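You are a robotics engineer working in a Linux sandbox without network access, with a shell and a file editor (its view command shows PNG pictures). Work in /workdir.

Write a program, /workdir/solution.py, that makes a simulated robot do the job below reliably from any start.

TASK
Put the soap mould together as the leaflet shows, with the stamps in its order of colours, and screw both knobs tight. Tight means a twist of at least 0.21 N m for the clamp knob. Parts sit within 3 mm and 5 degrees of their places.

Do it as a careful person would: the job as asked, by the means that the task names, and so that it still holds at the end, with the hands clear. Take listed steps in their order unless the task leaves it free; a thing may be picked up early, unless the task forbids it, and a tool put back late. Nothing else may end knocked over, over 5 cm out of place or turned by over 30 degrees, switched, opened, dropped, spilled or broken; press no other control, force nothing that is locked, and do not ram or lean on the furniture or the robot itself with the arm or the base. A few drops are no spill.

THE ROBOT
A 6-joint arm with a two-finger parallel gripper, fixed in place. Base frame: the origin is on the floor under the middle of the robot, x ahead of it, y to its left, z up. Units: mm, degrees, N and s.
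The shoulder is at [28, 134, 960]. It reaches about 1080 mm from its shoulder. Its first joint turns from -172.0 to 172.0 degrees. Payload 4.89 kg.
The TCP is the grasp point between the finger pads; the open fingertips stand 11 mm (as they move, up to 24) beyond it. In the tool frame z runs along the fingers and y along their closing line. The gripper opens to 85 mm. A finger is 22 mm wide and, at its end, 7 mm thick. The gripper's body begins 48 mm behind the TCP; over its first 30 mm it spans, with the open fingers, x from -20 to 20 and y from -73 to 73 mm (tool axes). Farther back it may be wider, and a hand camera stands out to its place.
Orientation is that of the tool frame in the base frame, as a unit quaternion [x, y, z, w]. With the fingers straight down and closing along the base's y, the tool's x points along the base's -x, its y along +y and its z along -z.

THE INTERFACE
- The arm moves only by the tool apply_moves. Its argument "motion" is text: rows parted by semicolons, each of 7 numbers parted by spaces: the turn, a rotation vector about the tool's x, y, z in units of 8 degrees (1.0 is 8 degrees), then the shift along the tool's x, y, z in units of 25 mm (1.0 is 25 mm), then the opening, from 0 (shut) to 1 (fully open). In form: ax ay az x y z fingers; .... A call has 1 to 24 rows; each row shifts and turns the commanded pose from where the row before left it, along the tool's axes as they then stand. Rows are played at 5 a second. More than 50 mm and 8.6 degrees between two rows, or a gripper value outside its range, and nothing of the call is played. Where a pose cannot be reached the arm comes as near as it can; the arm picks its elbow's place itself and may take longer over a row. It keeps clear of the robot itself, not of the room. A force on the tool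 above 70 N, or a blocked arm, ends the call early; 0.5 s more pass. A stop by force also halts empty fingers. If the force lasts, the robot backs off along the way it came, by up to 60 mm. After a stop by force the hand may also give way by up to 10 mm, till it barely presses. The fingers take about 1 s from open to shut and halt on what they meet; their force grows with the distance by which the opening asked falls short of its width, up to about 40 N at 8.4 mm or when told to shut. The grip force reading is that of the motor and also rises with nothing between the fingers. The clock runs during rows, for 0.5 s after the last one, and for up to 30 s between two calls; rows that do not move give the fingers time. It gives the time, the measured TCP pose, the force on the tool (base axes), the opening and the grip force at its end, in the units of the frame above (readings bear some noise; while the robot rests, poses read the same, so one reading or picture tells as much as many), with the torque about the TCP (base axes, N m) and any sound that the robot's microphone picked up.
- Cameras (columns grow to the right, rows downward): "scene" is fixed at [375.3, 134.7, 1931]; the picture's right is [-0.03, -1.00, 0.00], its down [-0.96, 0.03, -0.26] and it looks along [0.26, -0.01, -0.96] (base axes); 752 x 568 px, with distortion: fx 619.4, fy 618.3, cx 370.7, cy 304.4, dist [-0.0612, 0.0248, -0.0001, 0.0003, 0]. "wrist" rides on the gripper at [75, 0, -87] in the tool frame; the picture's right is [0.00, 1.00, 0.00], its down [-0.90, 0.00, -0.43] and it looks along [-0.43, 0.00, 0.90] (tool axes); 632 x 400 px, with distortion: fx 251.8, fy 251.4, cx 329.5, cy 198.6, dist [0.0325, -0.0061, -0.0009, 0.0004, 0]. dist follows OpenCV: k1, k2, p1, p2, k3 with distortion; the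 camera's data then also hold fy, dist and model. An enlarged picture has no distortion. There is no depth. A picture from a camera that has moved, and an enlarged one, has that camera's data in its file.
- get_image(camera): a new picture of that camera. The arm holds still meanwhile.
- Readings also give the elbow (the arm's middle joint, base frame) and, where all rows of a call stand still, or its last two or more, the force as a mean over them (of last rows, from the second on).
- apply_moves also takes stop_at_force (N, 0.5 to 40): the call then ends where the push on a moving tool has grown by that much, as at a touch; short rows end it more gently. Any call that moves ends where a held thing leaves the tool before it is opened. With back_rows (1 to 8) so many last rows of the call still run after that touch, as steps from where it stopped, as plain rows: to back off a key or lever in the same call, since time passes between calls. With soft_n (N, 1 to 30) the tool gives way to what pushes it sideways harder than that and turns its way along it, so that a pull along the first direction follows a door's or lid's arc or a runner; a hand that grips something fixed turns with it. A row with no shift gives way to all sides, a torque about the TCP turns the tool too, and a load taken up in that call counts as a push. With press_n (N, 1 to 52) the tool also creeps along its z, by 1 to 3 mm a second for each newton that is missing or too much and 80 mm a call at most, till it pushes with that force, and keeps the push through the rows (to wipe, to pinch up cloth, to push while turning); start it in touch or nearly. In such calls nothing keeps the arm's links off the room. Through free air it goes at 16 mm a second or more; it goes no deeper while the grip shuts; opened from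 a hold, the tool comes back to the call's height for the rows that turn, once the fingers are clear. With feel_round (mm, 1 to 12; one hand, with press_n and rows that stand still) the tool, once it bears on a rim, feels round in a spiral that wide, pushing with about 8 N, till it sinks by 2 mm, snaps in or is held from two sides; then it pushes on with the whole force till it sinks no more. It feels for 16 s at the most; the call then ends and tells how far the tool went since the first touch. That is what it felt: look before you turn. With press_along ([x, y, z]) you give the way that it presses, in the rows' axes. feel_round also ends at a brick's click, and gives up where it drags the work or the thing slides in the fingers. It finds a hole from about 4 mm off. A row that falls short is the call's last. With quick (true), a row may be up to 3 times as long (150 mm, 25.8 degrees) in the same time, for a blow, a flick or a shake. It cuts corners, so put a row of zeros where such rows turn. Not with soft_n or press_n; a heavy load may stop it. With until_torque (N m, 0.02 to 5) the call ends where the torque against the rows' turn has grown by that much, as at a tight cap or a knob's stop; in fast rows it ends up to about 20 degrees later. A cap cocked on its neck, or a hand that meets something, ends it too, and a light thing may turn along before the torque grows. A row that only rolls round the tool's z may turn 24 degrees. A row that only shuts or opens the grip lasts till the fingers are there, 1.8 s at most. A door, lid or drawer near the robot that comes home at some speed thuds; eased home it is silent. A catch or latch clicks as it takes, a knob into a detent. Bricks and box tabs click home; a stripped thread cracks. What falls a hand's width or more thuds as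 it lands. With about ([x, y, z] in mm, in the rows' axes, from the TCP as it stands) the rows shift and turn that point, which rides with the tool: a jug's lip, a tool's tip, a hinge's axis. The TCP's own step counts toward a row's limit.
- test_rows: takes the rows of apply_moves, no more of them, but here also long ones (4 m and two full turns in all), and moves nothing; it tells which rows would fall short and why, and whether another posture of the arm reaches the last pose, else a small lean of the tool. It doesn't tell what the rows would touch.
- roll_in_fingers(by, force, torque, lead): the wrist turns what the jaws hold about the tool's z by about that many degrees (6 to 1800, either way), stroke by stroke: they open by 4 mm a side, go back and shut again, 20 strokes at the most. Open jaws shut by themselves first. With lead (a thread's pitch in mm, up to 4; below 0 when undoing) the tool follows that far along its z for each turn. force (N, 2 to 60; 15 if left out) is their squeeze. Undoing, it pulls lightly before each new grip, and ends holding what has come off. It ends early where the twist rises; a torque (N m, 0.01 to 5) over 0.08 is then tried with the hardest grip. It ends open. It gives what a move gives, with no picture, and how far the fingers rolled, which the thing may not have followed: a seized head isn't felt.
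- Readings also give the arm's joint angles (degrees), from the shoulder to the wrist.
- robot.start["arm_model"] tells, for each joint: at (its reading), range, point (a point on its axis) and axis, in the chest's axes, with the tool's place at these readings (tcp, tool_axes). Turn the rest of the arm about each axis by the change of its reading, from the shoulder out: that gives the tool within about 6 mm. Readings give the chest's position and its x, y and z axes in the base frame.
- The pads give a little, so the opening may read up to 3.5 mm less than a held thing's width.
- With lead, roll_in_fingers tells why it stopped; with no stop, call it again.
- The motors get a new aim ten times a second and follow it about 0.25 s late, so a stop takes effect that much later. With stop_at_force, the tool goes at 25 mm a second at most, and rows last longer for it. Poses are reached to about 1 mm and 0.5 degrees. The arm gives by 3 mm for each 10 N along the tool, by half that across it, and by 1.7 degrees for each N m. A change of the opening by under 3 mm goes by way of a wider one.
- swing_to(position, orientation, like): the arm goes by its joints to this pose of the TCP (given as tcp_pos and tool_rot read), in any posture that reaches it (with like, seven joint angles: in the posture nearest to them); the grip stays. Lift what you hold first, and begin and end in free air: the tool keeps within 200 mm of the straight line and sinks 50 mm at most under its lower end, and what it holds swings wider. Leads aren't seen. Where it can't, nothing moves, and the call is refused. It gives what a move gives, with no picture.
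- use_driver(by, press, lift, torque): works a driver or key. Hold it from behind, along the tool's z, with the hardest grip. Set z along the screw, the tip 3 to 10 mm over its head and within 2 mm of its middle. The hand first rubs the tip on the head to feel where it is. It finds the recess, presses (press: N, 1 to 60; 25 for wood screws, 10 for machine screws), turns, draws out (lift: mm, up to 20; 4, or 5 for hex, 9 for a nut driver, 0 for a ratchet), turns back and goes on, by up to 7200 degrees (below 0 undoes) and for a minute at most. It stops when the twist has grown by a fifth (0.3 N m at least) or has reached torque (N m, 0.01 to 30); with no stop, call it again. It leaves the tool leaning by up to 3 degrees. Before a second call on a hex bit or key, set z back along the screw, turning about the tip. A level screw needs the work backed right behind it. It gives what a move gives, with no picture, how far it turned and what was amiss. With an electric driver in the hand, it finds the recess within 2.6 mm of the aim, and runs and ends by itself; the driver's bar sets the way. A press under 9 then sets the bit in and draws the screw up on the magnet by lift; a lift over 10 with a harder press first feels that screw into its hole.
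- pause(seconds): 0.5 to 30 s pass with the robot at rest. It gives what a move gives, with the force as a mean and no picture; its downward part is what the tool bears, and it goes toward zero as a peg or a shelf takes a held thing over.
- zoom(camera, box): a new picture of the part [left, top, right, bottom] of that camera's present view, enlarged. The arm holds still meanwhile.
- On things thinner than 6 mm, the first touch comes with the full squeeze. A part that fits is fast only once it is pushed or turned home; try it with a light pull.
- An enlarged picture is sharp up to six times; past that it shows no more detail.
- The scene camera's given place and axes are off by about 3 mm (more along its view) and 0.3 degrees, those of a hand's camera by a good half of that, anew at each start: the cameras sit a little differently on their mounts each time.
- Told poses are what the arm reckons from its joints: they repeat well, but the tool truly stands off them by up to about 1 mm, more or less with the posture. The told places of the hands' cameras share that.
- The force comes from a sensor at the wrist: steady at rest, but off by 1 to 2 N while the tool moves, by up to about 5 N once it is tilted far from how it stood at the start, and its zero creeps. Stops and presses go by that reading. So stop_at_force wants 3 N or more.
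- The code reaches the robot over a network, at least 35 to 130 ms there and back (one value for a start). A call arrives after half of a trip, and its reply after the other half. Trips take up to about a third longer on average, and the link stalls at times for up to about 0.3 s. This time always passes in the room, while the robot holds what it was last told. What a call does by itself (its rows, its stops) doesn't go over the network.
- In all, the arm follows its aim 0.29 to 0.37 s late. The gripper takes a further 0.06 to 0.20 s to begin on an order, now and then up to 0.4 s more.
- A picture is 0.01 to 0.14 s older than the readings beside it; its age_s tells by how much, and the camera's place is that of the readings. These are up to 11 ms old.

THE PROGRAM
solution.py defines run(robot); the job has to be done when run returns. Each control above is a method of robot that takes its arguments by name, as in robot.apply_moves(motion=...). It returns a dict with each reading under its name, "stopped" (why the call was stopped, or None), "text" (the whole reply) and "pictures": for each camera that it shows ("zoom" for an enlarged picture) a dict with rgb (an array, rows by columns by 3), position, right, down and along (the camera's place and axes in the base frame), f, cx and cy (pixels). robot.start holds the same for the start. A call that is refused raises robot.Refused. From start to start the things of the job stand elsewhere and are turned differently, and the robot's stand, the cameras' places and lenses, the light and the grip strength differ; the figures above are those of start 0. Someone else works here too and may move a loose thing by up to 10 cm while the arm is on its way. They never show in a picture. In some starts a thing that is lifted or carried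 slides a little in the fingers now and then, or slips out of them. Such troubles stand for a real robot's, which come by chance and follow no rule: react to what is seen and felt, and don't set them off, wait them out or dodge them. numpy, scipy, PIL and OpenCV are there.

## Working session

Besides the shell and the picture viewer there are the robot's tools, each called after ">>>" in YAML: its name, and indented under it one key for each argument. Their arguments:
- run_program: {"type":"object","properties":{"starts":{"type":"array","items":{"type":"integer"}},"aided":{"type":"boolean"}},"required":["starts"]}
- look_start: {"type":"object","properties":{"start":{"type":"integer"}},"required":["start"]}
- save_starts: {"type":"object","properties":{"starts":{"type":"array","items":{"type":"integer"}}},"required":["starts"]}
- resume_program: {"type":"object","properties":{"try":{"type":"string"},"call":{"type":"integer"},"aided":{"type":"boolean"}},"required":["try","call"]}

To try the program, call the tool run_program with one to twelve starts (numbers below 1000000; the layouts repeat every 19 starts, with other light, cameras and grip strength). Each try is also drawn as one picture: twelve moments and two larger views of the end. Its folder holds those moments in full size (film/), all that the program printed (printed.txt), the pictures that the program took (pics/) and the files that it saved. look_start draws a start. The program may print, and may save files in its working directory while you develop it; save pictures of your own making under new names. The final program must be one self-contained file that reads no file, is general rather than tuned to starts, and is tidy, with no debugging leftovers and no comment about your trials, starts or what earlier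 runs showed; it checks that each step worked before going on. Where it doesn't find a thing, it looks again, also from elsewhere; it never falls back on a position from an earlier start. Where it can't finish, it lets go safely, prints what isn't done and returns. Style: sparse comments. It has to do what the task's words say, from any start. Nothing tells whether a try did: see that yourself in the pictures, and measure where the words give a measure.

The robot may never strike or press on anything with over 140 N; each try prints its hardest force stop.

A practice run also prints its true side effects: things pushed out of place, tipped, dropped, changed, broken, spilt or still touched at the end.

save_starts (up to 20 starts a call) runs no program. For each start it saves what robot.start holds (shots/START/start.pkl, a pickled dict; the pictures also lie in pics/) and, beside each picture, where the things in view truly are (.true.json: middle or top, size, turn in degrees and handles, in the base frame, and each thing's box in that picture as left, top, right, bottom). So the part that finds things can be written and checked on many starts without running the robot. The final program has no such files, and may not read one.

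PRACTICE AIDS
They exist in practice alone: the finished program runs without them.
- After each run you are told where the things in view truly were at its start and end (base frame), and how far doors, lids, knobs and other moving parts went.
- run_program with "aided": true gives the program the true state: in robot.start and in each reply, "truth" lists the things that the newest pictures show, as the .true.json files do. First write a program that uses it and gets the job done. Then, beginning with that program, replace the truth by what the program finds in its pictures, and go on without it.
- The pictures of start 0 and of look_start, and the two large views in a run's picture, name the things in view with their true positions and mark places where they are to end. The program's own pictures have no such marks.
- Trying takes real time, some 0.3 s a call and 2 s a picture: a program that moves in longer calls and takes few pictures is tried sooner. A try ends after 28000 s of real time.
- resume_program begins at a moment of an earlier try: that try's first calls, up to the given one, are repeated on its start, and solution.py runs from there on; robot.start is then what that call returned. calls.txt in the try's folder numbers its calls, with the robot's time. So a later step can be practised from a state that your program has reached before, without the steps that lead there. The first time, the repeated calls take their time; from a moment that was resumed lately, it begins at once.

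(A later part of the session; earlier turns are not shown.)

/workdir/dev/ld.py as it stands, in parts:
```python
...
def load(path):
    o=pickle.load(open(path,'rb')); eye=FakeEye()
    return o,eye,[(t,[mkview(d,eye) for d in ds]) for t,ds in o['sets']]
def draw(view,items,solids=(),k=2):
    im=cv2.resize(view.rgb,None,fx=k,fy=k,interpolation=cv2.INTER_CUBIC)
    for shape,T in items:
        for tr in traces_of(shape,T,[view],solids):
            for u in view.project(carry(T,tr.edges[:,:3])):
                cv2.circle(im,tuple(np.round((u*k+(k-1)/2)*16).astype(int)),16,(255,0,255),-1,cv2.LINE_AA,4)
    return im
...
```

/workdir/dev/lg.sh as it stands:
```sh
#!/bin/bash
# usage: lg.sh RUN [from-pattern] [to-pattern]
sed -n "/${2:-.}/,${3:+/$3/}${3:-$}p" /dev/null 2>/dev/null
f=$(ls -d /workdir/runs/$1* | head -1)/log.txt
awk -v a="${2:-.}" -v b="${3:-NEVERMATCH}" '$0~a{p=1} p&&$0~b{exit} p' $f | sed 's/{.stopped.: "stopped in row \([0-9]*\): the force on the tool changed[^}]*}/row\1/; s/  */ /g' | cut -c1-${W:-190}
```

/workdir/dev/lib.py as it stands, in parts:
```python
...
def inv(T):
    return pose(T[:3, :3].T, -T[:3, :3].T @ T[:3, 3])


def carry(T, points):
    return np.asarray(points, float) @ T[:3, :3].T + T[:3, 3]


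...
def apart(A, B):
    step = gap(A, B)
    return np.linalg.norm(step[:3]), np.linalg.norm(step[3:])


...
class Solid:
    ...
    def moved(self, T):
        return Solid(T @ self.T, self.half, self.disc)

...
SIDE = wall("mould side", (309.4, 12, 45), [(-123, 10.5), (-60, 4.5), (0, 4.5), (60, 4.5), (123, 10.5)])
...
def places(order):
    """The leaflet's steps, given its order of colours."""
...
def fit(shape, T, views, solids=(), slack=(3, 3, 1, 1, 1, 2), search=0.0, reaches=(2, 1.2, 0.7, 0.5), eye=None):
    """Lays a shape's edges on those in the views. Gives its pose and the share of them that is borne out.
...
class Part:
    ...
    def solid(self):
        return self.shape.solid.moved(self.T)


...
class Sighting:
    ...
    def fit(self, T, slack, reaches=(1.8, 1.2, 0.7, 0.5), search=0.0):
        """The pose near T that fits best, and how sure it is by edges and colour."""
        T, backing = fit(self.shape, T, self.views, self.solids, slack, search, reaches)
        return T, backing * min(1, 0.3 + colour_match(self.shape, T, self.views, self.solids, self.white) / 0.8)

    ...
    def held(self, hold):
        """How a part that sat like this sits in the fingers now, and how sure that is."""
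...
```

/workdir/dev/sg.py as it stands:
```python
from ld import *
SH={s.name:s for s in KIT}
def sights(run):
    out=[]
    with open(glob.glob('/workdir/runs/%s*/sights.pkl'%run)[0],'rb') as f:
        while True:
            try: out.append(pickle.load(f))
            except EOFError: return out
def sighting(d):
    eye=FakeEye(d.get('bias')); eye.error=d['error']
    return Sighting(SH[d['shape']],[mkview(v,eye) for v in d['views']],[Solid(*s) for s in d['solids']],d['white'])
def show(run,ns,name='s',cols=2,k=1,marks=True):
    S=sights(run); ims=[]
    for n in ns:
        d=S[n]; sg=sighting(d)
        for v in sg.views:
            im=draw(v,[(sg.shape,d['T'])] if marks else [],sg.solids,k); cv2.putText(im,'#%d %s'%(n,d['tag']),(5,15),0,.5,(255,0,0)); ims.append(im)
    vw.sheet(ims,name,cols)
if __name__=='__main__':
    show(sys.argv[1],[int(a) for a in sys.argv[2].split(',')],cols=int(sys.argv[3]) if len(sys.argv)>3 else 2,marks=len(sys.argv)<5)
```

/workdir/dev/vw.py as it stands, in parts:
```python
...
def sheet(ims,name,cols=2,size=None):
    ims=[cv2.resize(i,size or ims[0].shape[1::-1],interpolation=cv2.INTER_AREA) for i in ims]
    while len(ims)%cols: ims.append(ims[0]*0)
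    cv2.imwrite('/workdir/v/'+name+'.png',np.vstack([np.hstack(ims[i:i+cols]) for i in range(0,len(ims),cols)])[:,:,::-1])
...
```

View /workdir/v/s.png

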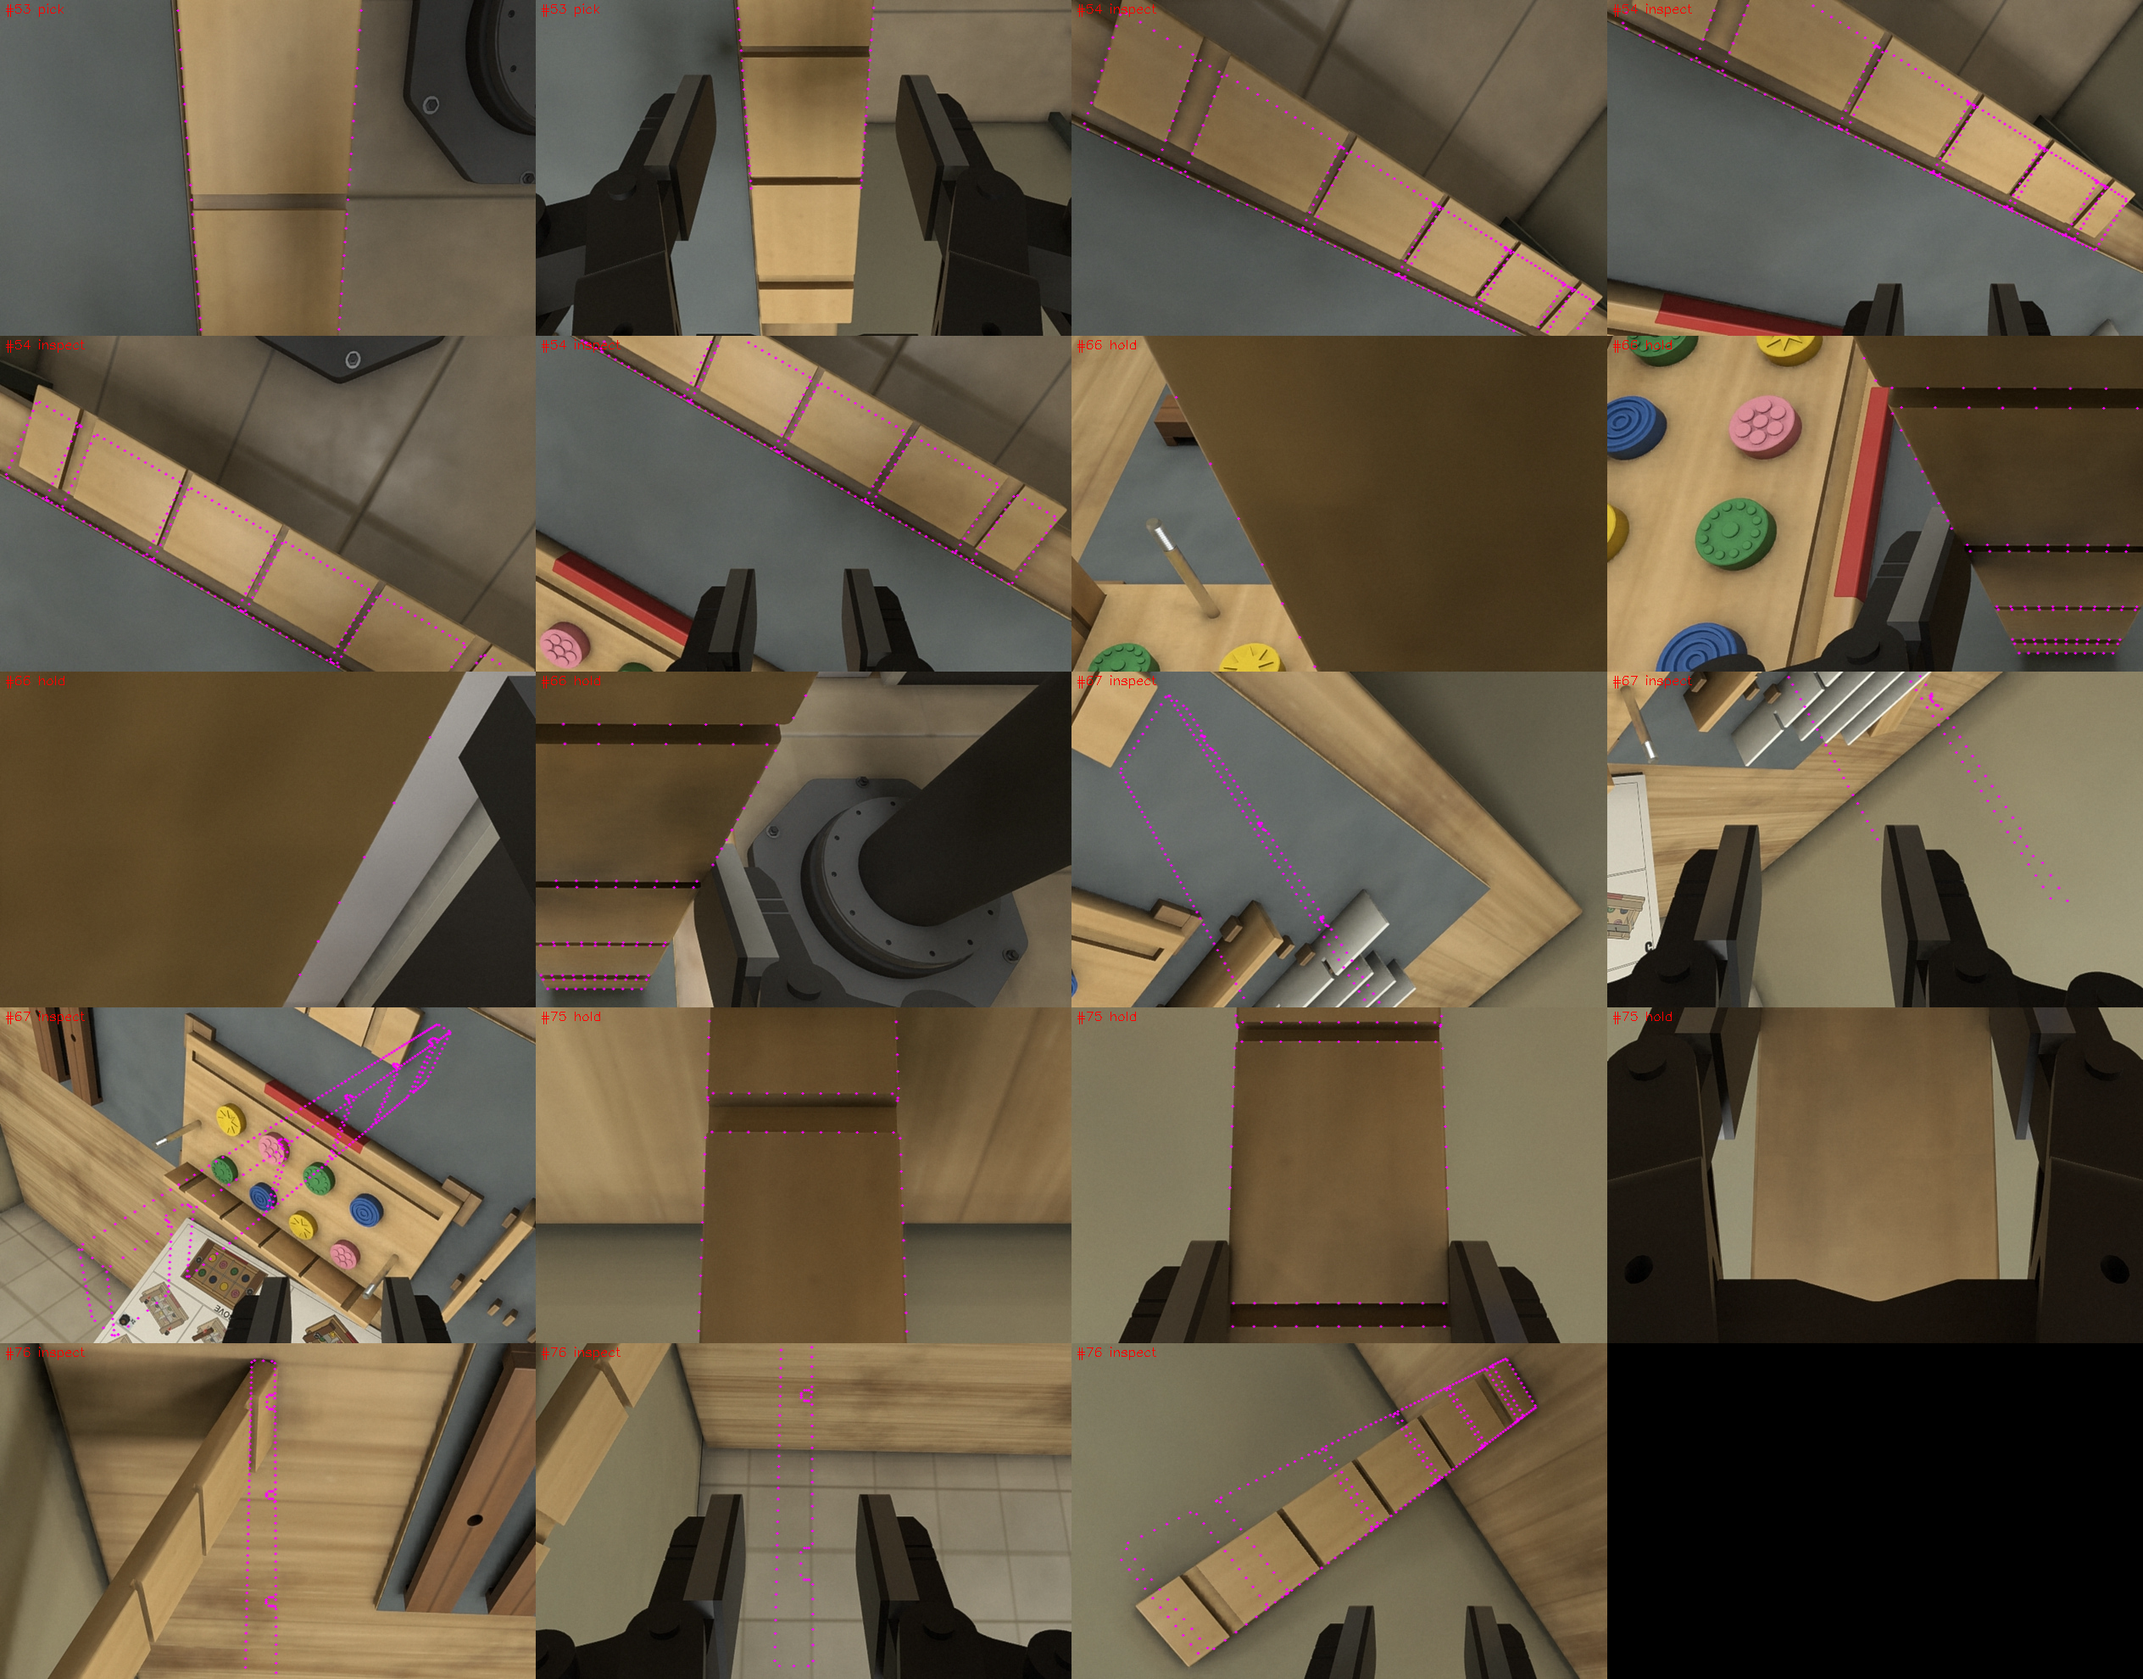

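```bash
cd /workdir
W=170 dev/lg.sh 022_start75 "PLACE 15" | head -70; ./py dev/sg.py 022_start75 85,88,89,90 3 nomarks; python -c "
from PIL import Image; print(Image.open('v/s.png').size)"
```

```text
 467 642.1 PLACE 15 short divider
 472 648.6 inspect#80 short divider [-59.7 419.1 2.1 0.3 -0. -0. ] [ 0.3 0.1 -0.5] 0.94
 472 648.6 plan final c3.1 play 14 tool [-43.7 418.9 30.5 179.7 0. 180. ] -> [ 16.1 -60. 48.4 -180. -0.1 180. ]
 475 651.5 pick#81 [-0.4 -0. 0.2 -0. -0.1 0. ] 0.94
 483 660.7 hold#82 [-0.3 -0.1 -0.1 0.7 0.1 0.1] 0.93 w 3.9 
 486 665.3 hold#83 [-0. 0.1 -0. 0.2 -0. -0.2] 0.93 w 3.9 
 490 672.0 hold#84 [-0. -0.1 0. 0. 0. -0. ] 0.93 w 3.9 
 490 672.0 tip True F [-0.7 -0.3 -0.1] M [-0.02, -0.15, 0.03]
 491 675.3 push True [0.7 0.1 0.5] F [-1.7 -0.1 5.9] w 3.9
 495 678.6 advance#85 [ 0. 0.6 -0. -0.4 -0.2 -0. ] 0.92
 495 678.6 PLACE 16 clamp bar
 500 684.5 inspect#86 clamp bar [ 137.5 -308.6 -11.5 -0.9 -3.1 -164.1] [-0.5 0.1 -0.1] 0.97
 500 684.5 plan final c0.2 play 14 tool [ 138.9 -308.6 11.9 179.1 -3.1 -164.1] -> [ 0.1 139. 65.6 -180. -0.1 180. ]
 503 688.0 pick#87 [-0.2 -0.1 -0.2 0.1 0.1 -0.1] 0.95
 514 702.0 hold#88 [ 0.1 0. -0.3 0. -0.3 -0. ] 0.90 w 35.9 
 517 706.9 hold#89 [ 0. 0.1 0.1 0.1 -0.1 -0. ] 0.93 w 35.9 
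 522 713.2 apply_moves row11 F [-0.1, 0.2, 0.7] w 35.9 39.8 z 836.4
 524 720.4 apply_moves {} F [-5.4, -1.9, 14.4] w 35.9 39.6 z 836.0
 526 728.0 push False [ 1. -0.1 4.3] F [-2.7 -3.2 13.5] w 35.9
 530 731.5 hold#90 [-0.4 0.1 0.8 0.1 -0.3 0. ] 0.90 w 35.9 
 535 737.7 apply_moves row11 F [-0.5, -0.5, 0.5] w 35.9 39.5 z 836.0
 539 752.3 push False [ 0.9 -0.4 3.4] F [-2.6 -3.3 11.2] w 35.9
 543 755.8 hold#91 [-0.4 -0.1 0.1 0. -0.4 0.2] 0.94 w 35.9 
 545 757.5 apply_moves row11 F [-0.4, 0.3, 1.0] w 35.9 39.8 z 836.1
 549 772.0 push False [ 1. -0.1 3.4] F [-0.7 -0.8 10.5] w 35.9
 550 773.9 TROUBLE the clamp bar does not go in
 555 780.6 hold#92 [ 0.2 0.1 -0.2 0. 0.1 -0.4] 0.85 w 35.9 
 560 786.9 apply_moves row7 F [-0.3, 0.2, -0.2] w 35.9 39.9 z 783.8
 567 798.3 inspect#93 clamp bar [ -69.5 -488. -11.8 -0.5 -2.9 115.3] [-0.4 -0.1 -0.6] 0.98
 567 798.3 plan final c0.1 play 14 tool [ -69.2 -489.2 11.6 179.5 -2.9 115.3] -> [ 0.1 139. 65.6 -180. -0.1 180. ]
 570 801.2 pick#94 [-0.3 -0.1 0. 0.1 0.1 -0.1] 0.94
 578 811.1 hold#95 [-0.1 0.1 -0. 0. 0.2 0.2] 0.94 w 35.9 
 581 816.7 hold#96 [-0.1 -0. -0.1 -0. 0.1 -0. ] 0.93 w 35.9 
 586 822.8 apply_moves row11 F [-0.1, 0.6, 0.7] w 35.9 38.7 z 836.0
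 590 837.4 push False [ 0.9 -0.3 3.9] F [-0.9 -1.5 11.1] w 35.9
 594 840.9 hold#97 [-0. 0.1 0.2 -0. -0.4 0.1] 0.92 w 35.9 
 599 847.2 apply_moves row11 F [-0.2, 0.6, 1.1] w 35.9 38.1 z 835.7
 603 861.7 push False [0.7 0. 3.6] F [-1.5 0.2 11.3] w 35.9
 607 865.2 hold#98 [-0.4 0.1 0. -0. -0.4 -0.1] 0.92 w 35.9 
 609 866.8 apply_moves row11 F [-0.4, 0.6, 1.0] w 35.9 38.2 z 835.9
 613 881.3 push False [ 1.3 -0.1 3.6] F [-1.2 -3.4 11.4] w 35.9
 614 883.3 TROUBLE the clamp bar does not go in
 619 890.8 hold#99 [ 0.2 0.1 0.1 0. -0.1 -0.5] 0.83 w 35.9 
 624 897.2 apply_moves row8 F [-0.7, 0.9, -0.7] w 35.9 38.8 z 775.0
 632 906.8 inspect#100 clamp bar [ -50. -520.5 -16.3 0. 0.1 -0.9] [-0.1 -0.2 -1.1] 0.97
 632 906.8 plan final c0.1 play 14 tool [ -50. -520.5 7.2 180. -0.1 179.1] -> [ 0.1 139. 65.6 -180. -0.1 180. ]
 635 909.7 pick#101 [-0.1 -0.3 0.1 -0. -0.1 -0.1] 0.95
 643 919.5 hold#102 [ 0.2 0.1 -0. 0. 0.1 0.1] 0.91 w 35.9 
 646 924.8 hold#103 [-0.4 0. -0. 0. -0. -0. ] 0.93 w 35.9 
 651 931.2 apply_moves row11 F [-0.4, -0.3, 0.8] w 35.9 37.8 z 835.9
 655 944.5 apply_moves {} F [-1.2, -3.0, 14.7] w 35.9 38.3 z 835.8
 655 946.1 push False [ 0.9 -0.1 4.3] F [-1.3 -2.9 14.3] w 35.9
 659 949.6 hold#104 [ 0. 0.1 0. -0. -0.5 0.1] 0.90 w 35.9 
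 664 956.0 apply_moves row10 F [0.1, 0.4, 1.1] w 35.9 38.4 z 835.7
 668 970.8 push False [1. 0.4 4.2] F [-1.4 1. 13.1] w 35.9
 672 974.3 hold#105 [-0.4 -0.1 0.5 -0. -0.4 -0.1] 0.94 w 35.9 
 677 980.7 apply_moves row11 F [-1.0, 0.0, 0.5] w 35.9 38.2 z 835.7
 681 995.2 push False [ 1.1 -0.1 3.5] F [-1.8 -2.5 10.8] w 35.9
 682 997.1 TROUBLE the clamp bar does not go in
 687 1004.9 hold#106 [ 0.3 0.1 0.2 0.1 -0.2 -0.4] 0.85 w 35.9 
 689 1006.6 apply_moves row8 F [-1.1, 0.9, -0.3] w 35.9 38.6 z 774.0
 695 1015.6 inspect#107 clamp bar [ 40.7 -311.5 -6.9 0. -0.1 89.5] [-0.3 -0.2 -0.5] 0.98
 695 1015.6 plan final c0.3 play 14 tool [ 40.7 -311.5 16.5 -180. -0.1 89.5] -> [ 0.1 139. 65.6 -180. -0.1 180. ]
 698 1019.3 pick#108 [-0.2 -0.2 -0.4 0. -0. -0. ] 0.95
 709 1033.9 hold#109 [-0.2 0.1 0. 0. -0. -0.2] 0.94 w 35.9 
 712 1038.9 hold#110 [-0. -0. -0.2 -0. -0.1 -0. ] 0.94 w 35.9 
 717 1045.3 apply_moves row11 F [-0.9, -0.2, 0.9] w 35.9 38.8 z 835.6
 719 1052.5 apply_moves row4 F [-1.1, 0.5, 0.5] w 35.9 38.4 z 835.6
 721 1060.1 push False [ 0.7 -0.1 4. ] F [-1.3 -2.5 13. ] w 35.9
 725 1063.6 hold#111 [-0.4 0.1 0.4 0.1 -0.2 -0.1] 0.85 w 35.9 
(1896, 1188)
```

View /workdir/v/s.png

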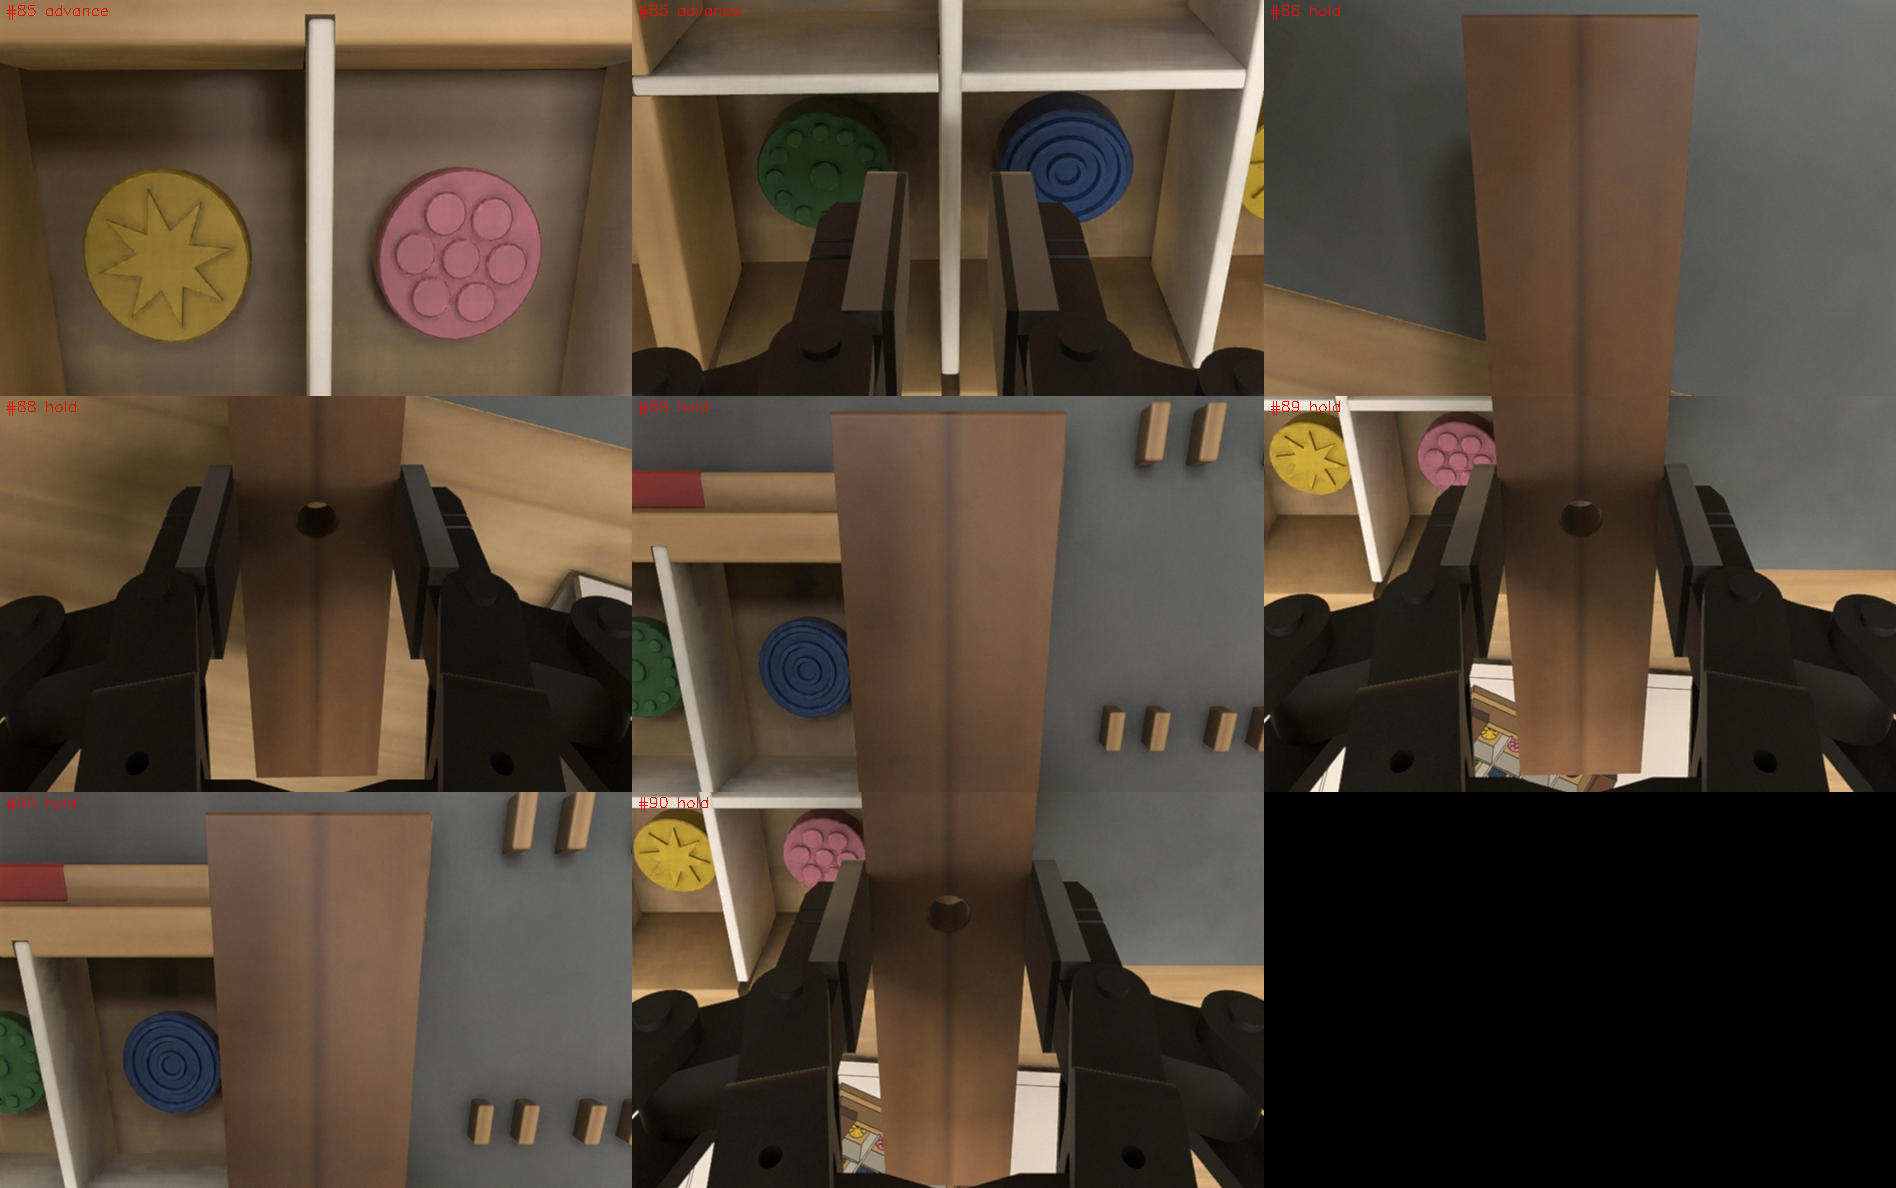

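```bash
cd /workdir; cat > dev/t12.py <<'E'
from sg import *
import sys
np.set_printoptions(precision=1,suppress=True,linewidth=200)
for run in sys.argv[1:]:
    S=sights(run); st=pickle.load(open(glob.glob('/workdir/runs/%s*/state08.pkl'%run)[0],'rb')); M=st['mould']
    P=places(st['order']); out=[]
    for n,d in enumerate(S):
        if d['tag']=='advance' and d['shape'] in('mould end','short divider','clamp bar','long divider'):
            sg=sighting(d); row='%s #%d %-13s x%5.1f'%(run[-2:],n,d['shape'],(inv(M)@d['T'])[0,3])
            for k in (8,9):
                T0=M@P[k].T
                sol=[s for s in sg.solids if apart(s.T,T0)[0]>3 or s.half[0]<100]+[sg.shape.solid.moved(d['T'])]
                T,b=fit(SIDE,T0,sg.views,sol,(0.5,1,0.3,3,0.1,0.2),0,(2.5,1.5,0.8,0.5))
                top=carry(inv(M)@T,[(0,-6,22.5),(0,-6,-22.5)])
                row+=' | top %6.1f foot %6.1f %.2f'%(top[0,0],top[1,0],b)
            print(row)
E
./py dev/t12.py 022_start75 022_start71 022_start63 022_start74; grep -h " push " runs/022_start*/log.txt | awk '{print}' | python -c "
import sys,re,numpy as np
A=np.array([[float(x) for x in re.findall(r'-?\d+\.\d*',l[l.index('['):])] for l in sys.stdin])
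for w in (3.9,9.9,11.9,35.9,33.9):
    m=(abs(A[:,6]-w)<0.5)&(A[:,2]<1.8)
    print(w,m.sum(),A[m].mean(0).round(2),A[m].std(0).round(2))
"
```

```text
75 #55 mould end     x  0.1 | top   84.6 foot   83.5 0.57 | top  -83.6 foot  -83.8 0.90
75 #61 mould end     x  0.2 | top   84.4 foot   84.0 0.62 | top  -83.7 foot  -83.8 0.90
75 #67 long divider  x  0.1 | top   84.3 foot   86.5 0.84 | top  -84.1 foot  -85.7 0.85
75 #73 short divider x  0.5 | top   84.7 foot   84.5 0.60 | top  -83.8 foot  -83.7 0.90
75 #79 short divider x -0.5 | top   84.2 foot   83.0 0.65 | top  -83.7 foot  -83.7 0.91
75 #85 short divider x  0.7 | top   84.4 foot   83.8 0.62 | top  -83.7 foot  -83.7 0.92
75 #113 clamp bar     x  0.0 | top   84.5 foot   88.0 0.80 | top  -83.7 foot  -84.1 0.84
75 #125 clamp bar     x  1.0 | top   85.1 foot   88.4 0.80 | top  -83.6 foot  -84.0 0.84
71 #55 mould end     x  0.7 | top   84.7 foot   87.9 0.87 | top  -83.6 foot  -84.0 0.92
71 #65 mould end     x  0.4 | top   84.4 foot   88.1 0.84 | top  -83.8 foot  -83.9 0.90
71 #71 long divider  x -0.1 | top   84.3 foot   86.4 0.83 | top  -84.1 foot  -85.6 0.91
71 #77 short divider x  0.5 | top   84.1 foot   84.4 0.56 | top  -83.9 foot  -83.9 0.87
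71 #83 short divider x  0.4 | top   83.7 foot   81.8 0.64 | top  -84.3 foot  -84.1 0.86
71 #97 short divider x  0.7 | top   84.4 foot   86.3 0.88 | top  -83.4 foot  -85.1 0.93
71 #102 clamp bar     x  0.6 | top   84.0 foot   84.0 0.00 | top  -83.7 foot  -84.1 0.81
71 #107 clamp bar     x -0.2 | top   84.0 foot   84.0 0.00 | top  -83.8 foot  -84.0 0.84
63 #62 mould end     x  0.5 | top   84.5 foot   87.9 0.76 | top  -83.5 foot  -84.2 0.90
63 #68 mould end     x  0.5 | top   86.0 foot   84.6 0.39 | top  -84.6 foot  -83.8 0.70
63 #74 long divider  x -0.0 | top   84.8 foot   86.5 0.72 | top  -85.1 foot  -85.8 0.62
63 #84 short divider x -1.5 | top   83.4 foot   87.6 0.80 | top  -81.4 foot  -84.8 0.89
63 #92 short divider x  0.0 | top   83.4 foot   87.5 0.68 | top  -84.5 foot  -84.9 0.70
63 #100 short divider x  0.6 | top   84.1 foot   87.7 0.70 | top  -84.0 foot  -84.4 0.72
63 #126 clamp bar     x  0.3 | top   84.3 foot   88.0 0.81 | top  -84.2 foot  -84.0 0.73
63 #131 clamp bar     x -0.4 | top   84.4 foot   87.8 0.80 | top  -84.1 foot  -84.0 0.73
74 #62 mould end     x -0.6 | top   84.4 foot   88.0 0.78 | top  -84.1 foot  -84.1 0.90
74 #68 mould end     x  0.1 | top   84.2 foot   83.7 0.56 | top  -83.9 foot  -84.0 0.90
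74 #74 long divider  x -0.3 | top   84.0 foot   86.2 0.86 | top  -84.3 foot  -85.9 0.87
74 #80 short divider x  0.4 | top   84.4 foot   84.4 0.56 | top  -84.0 foot  -84.0 0.84
74 #86 short divider x  0.5 | top   84.6 foot   82.6 0.69 | top  -84.1 foot  -84.1 0.86
74 #92 short divider x  0.5 | top   84.6 foot   86.5 0.88 | top  -83.5 foot  -83.6 0.87
74 #97 clamp bar     x  0.6 | top   84.6 foot   88.2 0.81 | top  -83.7 foot  -84.1 0.84
74 #102 clamp bar     x  0.7 | top   84.5 foot   88.2 0.77 | top  -83.6 foot  -84.1 0.84
3.9 44 [ 0.29  0.15  0.46 -0.74 -0.22  5.2   4.02] [0.34 0.24 0.37 0.67 0.46 1.33 0.06]
9.9 22 [ 0.21 -0.02  0.23 -0.47 -0.15  5.04 10.03] [0.3  0.28 0.34 1.17 0.45 1.41 0.07]
11.9 23 [-0.08  0.1   0.6  -1.49 -0.06  5.86 11.99] [0.66 0.48 0.2  0.79 1.03 1.12 0.08]
35.9 22 [ 2.300e-01 -1.000e-02  5.900e-01 -1.030e+00 -6.000e-02  5.950e+00
  3.594e+01] [0.25 0.28 0.38 0.63 0.7  1.6  0.05]
33.9 96 [ 0.25  0.06  0.22 -0.67 -0.08  5.42 33.77] [0.23 0.24 0.48 1.32 0.84 1.68 0.23]
```

```bash
cd /workdir
cat > dev/holds.py <<'E'
import sys,re,glob
for f in sorted(glob.glob('/workdir/runs/%s*/log.txt'%sys.argv[1])):
    place=None;k=0
    for l in open(f):
        w=l.split()
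        if len(w)<3 or not w[0].isdigit(): continue
        if w[2]=='PLACE': place=int(w[3])
        if w[2].startswith('pick#'): k=0
        if w[2].startswith('hold#'):
            v=[float(x) for x in re.findall(r'-?\d+\.\d*',l[l.index('['):])]
            if 8<=place<16 and (abs(v[0])>0.7 or abs(v[2])>0.9 or abs(v[4])>0.6): print(f.split('/')[-2][-2:],place,k,w[2],v[:7])
            k+=1
E
python dev/holds.py 022; cat dev/t10.py
```

```text
59 11 1 hold#59 [1.5, -0.0, 1.0, 0.0, -0.2, 0.2, 0.83]
59 11 2 hold#60 [-0.5, -0.0, 1.0, 0.1, 0.0, -0.0, 0.86]
59 11 3 hold#61 [-0.4, -0.0, 8.0, 0.0, 0.0, 0.4, 0.78]
59 13 1 hold#81 [1.0, -0.2, 0.0, 0.5, -0.0, 0.1, 0.83]
59 13 2 hold#82 [1.1, -0.1, 0.1, 0.2, -0.1, -0.1, 0.81]
59 13 3 hold#83 [0.9, -0.1, 2.0, 0.4, -0.0, -0.1, 0.88]
59 13 4 hold#84 [1.0, 0.1, -0.0, -0.1, -0.0, -0.0, 0.85]
62 9 0 hold#65 [-1.0, 0.1, 0.0, 0.0, -0.3, 0.1, 0.97]
63 10 1 hold#60 [1.4, 0.2, 0.9, 0.0, -0.2, 0.1, 0.86]
63 13 1 hold#78 [-1.3, -0.2, 0.2, 0.4, 0.0, 0.2, 0.87]
63 13 3 hold#80 [0.9, 0.0, 0.0, 0.2, -0.1, -0.2, 0.85]
63 13 5 hold#82 [0.1, -0.1, 1.0, 0.0, -0.1, 0.1, 0.87]
63 14 3 hold#90 [0.1, -0.2, 1.1, 0.1, -0.0, 0.1, 0.87]
63 15 2 hold#97 [-0.4, 0.1, -2.0, -0.0, -0.6, 0.0, 0.93]
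63 15 3 hold#98 [0.7, 0.1, 1.2, 0.1, 0.4, -0.0, 0.93]
63 15 4 hold#99 [-0.4, 0.0, -1.9, -0.1, -0.5, -0.0, 0.93]
70 14 2 hold#85 [0.9, 0.0, 4.2, -0.3, 0.1, -0.3, 0.92]
71 14 0 hold#80 [-0.2, 0.4, -1.0, -0.5, -0.2, 0.1, 0.92]
from sg import *
import lib
rng=np.random.default_rng(0); res={}
for run in sys.argv[1:]:
    S=sights(run); bad=False
    for n,d in enumerate(S):
        if d['tag']=='pick': bad=False
        if d['tag']!='hold': continue
        sg=sighting(d); tool=sg.views[0].tool; h0=inv(tool)@d['T0']; h1=inv(tool)@d['T']
        D=lambda h,h0:np.r_[h[:3,3]-h0[:3,3],gap(np.eye(4),h@inv(h0))[3:]][[0,2,4]]
        if sg.shape in (SHORT,LONG) and np.abs(D(h1,h0)).max()>1.5: bad=True
        if bad or sg.shape.disc and n%4: continue
        for drop in (0,0,4,10):
            if drop and sg.shape.disc: drop/=2
            prior=shift(*rng.normal(0,.5,3))@inv(tool)@raised(d['T'],drop)@turn(Y,rng.normal(0,.2+.3*(drop>0)))
            t=time.time(); h,s=sg.held(prior); e=D(h,h1); key=(sg.shape.name.split()[-1] if 'stamp' in sg.shape.name else sg.shape.name+(' x%+d'%(15*round(h0[0,3]/15))),drop)
            res.setdefault(key,[]).append(np.r_[e,s,time.time()-t])
            if np.abs(e).max()>2 or s<.7: print(run[-2:],n,key,e,'%.2f'%s)
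for k in sorted(res): a=np.array(res[k]); print(k,len(a),'rms',np.sqrt((a[:,:3]**2).mean(0)),'min s %.2f t %.1f'%(a[:,3].min(),a[:,4].mean()))
```

```bash
cd /workdir; cat > dev/t13.py <<'E'
from sg import *
ims=[]
for run,ns in (('022_start63',(77,78,60)),('022_start59',(58,59,61,81))):
    S=sights(run)
    for n in ns:
        d=S[n]; sg=sighting(d)
        for v in sg.views:
            im=draw(v,[(sg.shape,d['T'])],sg.solids,1); cv2.putText(im,'%s #%d'%(run[-2:],n),(5,15),0,.5,(255,0,0)); ims.append(im[:,150:480])
vw.sheet(ims,'s',6)
E
./py dev/t13.py
```

```text
(no output)
```

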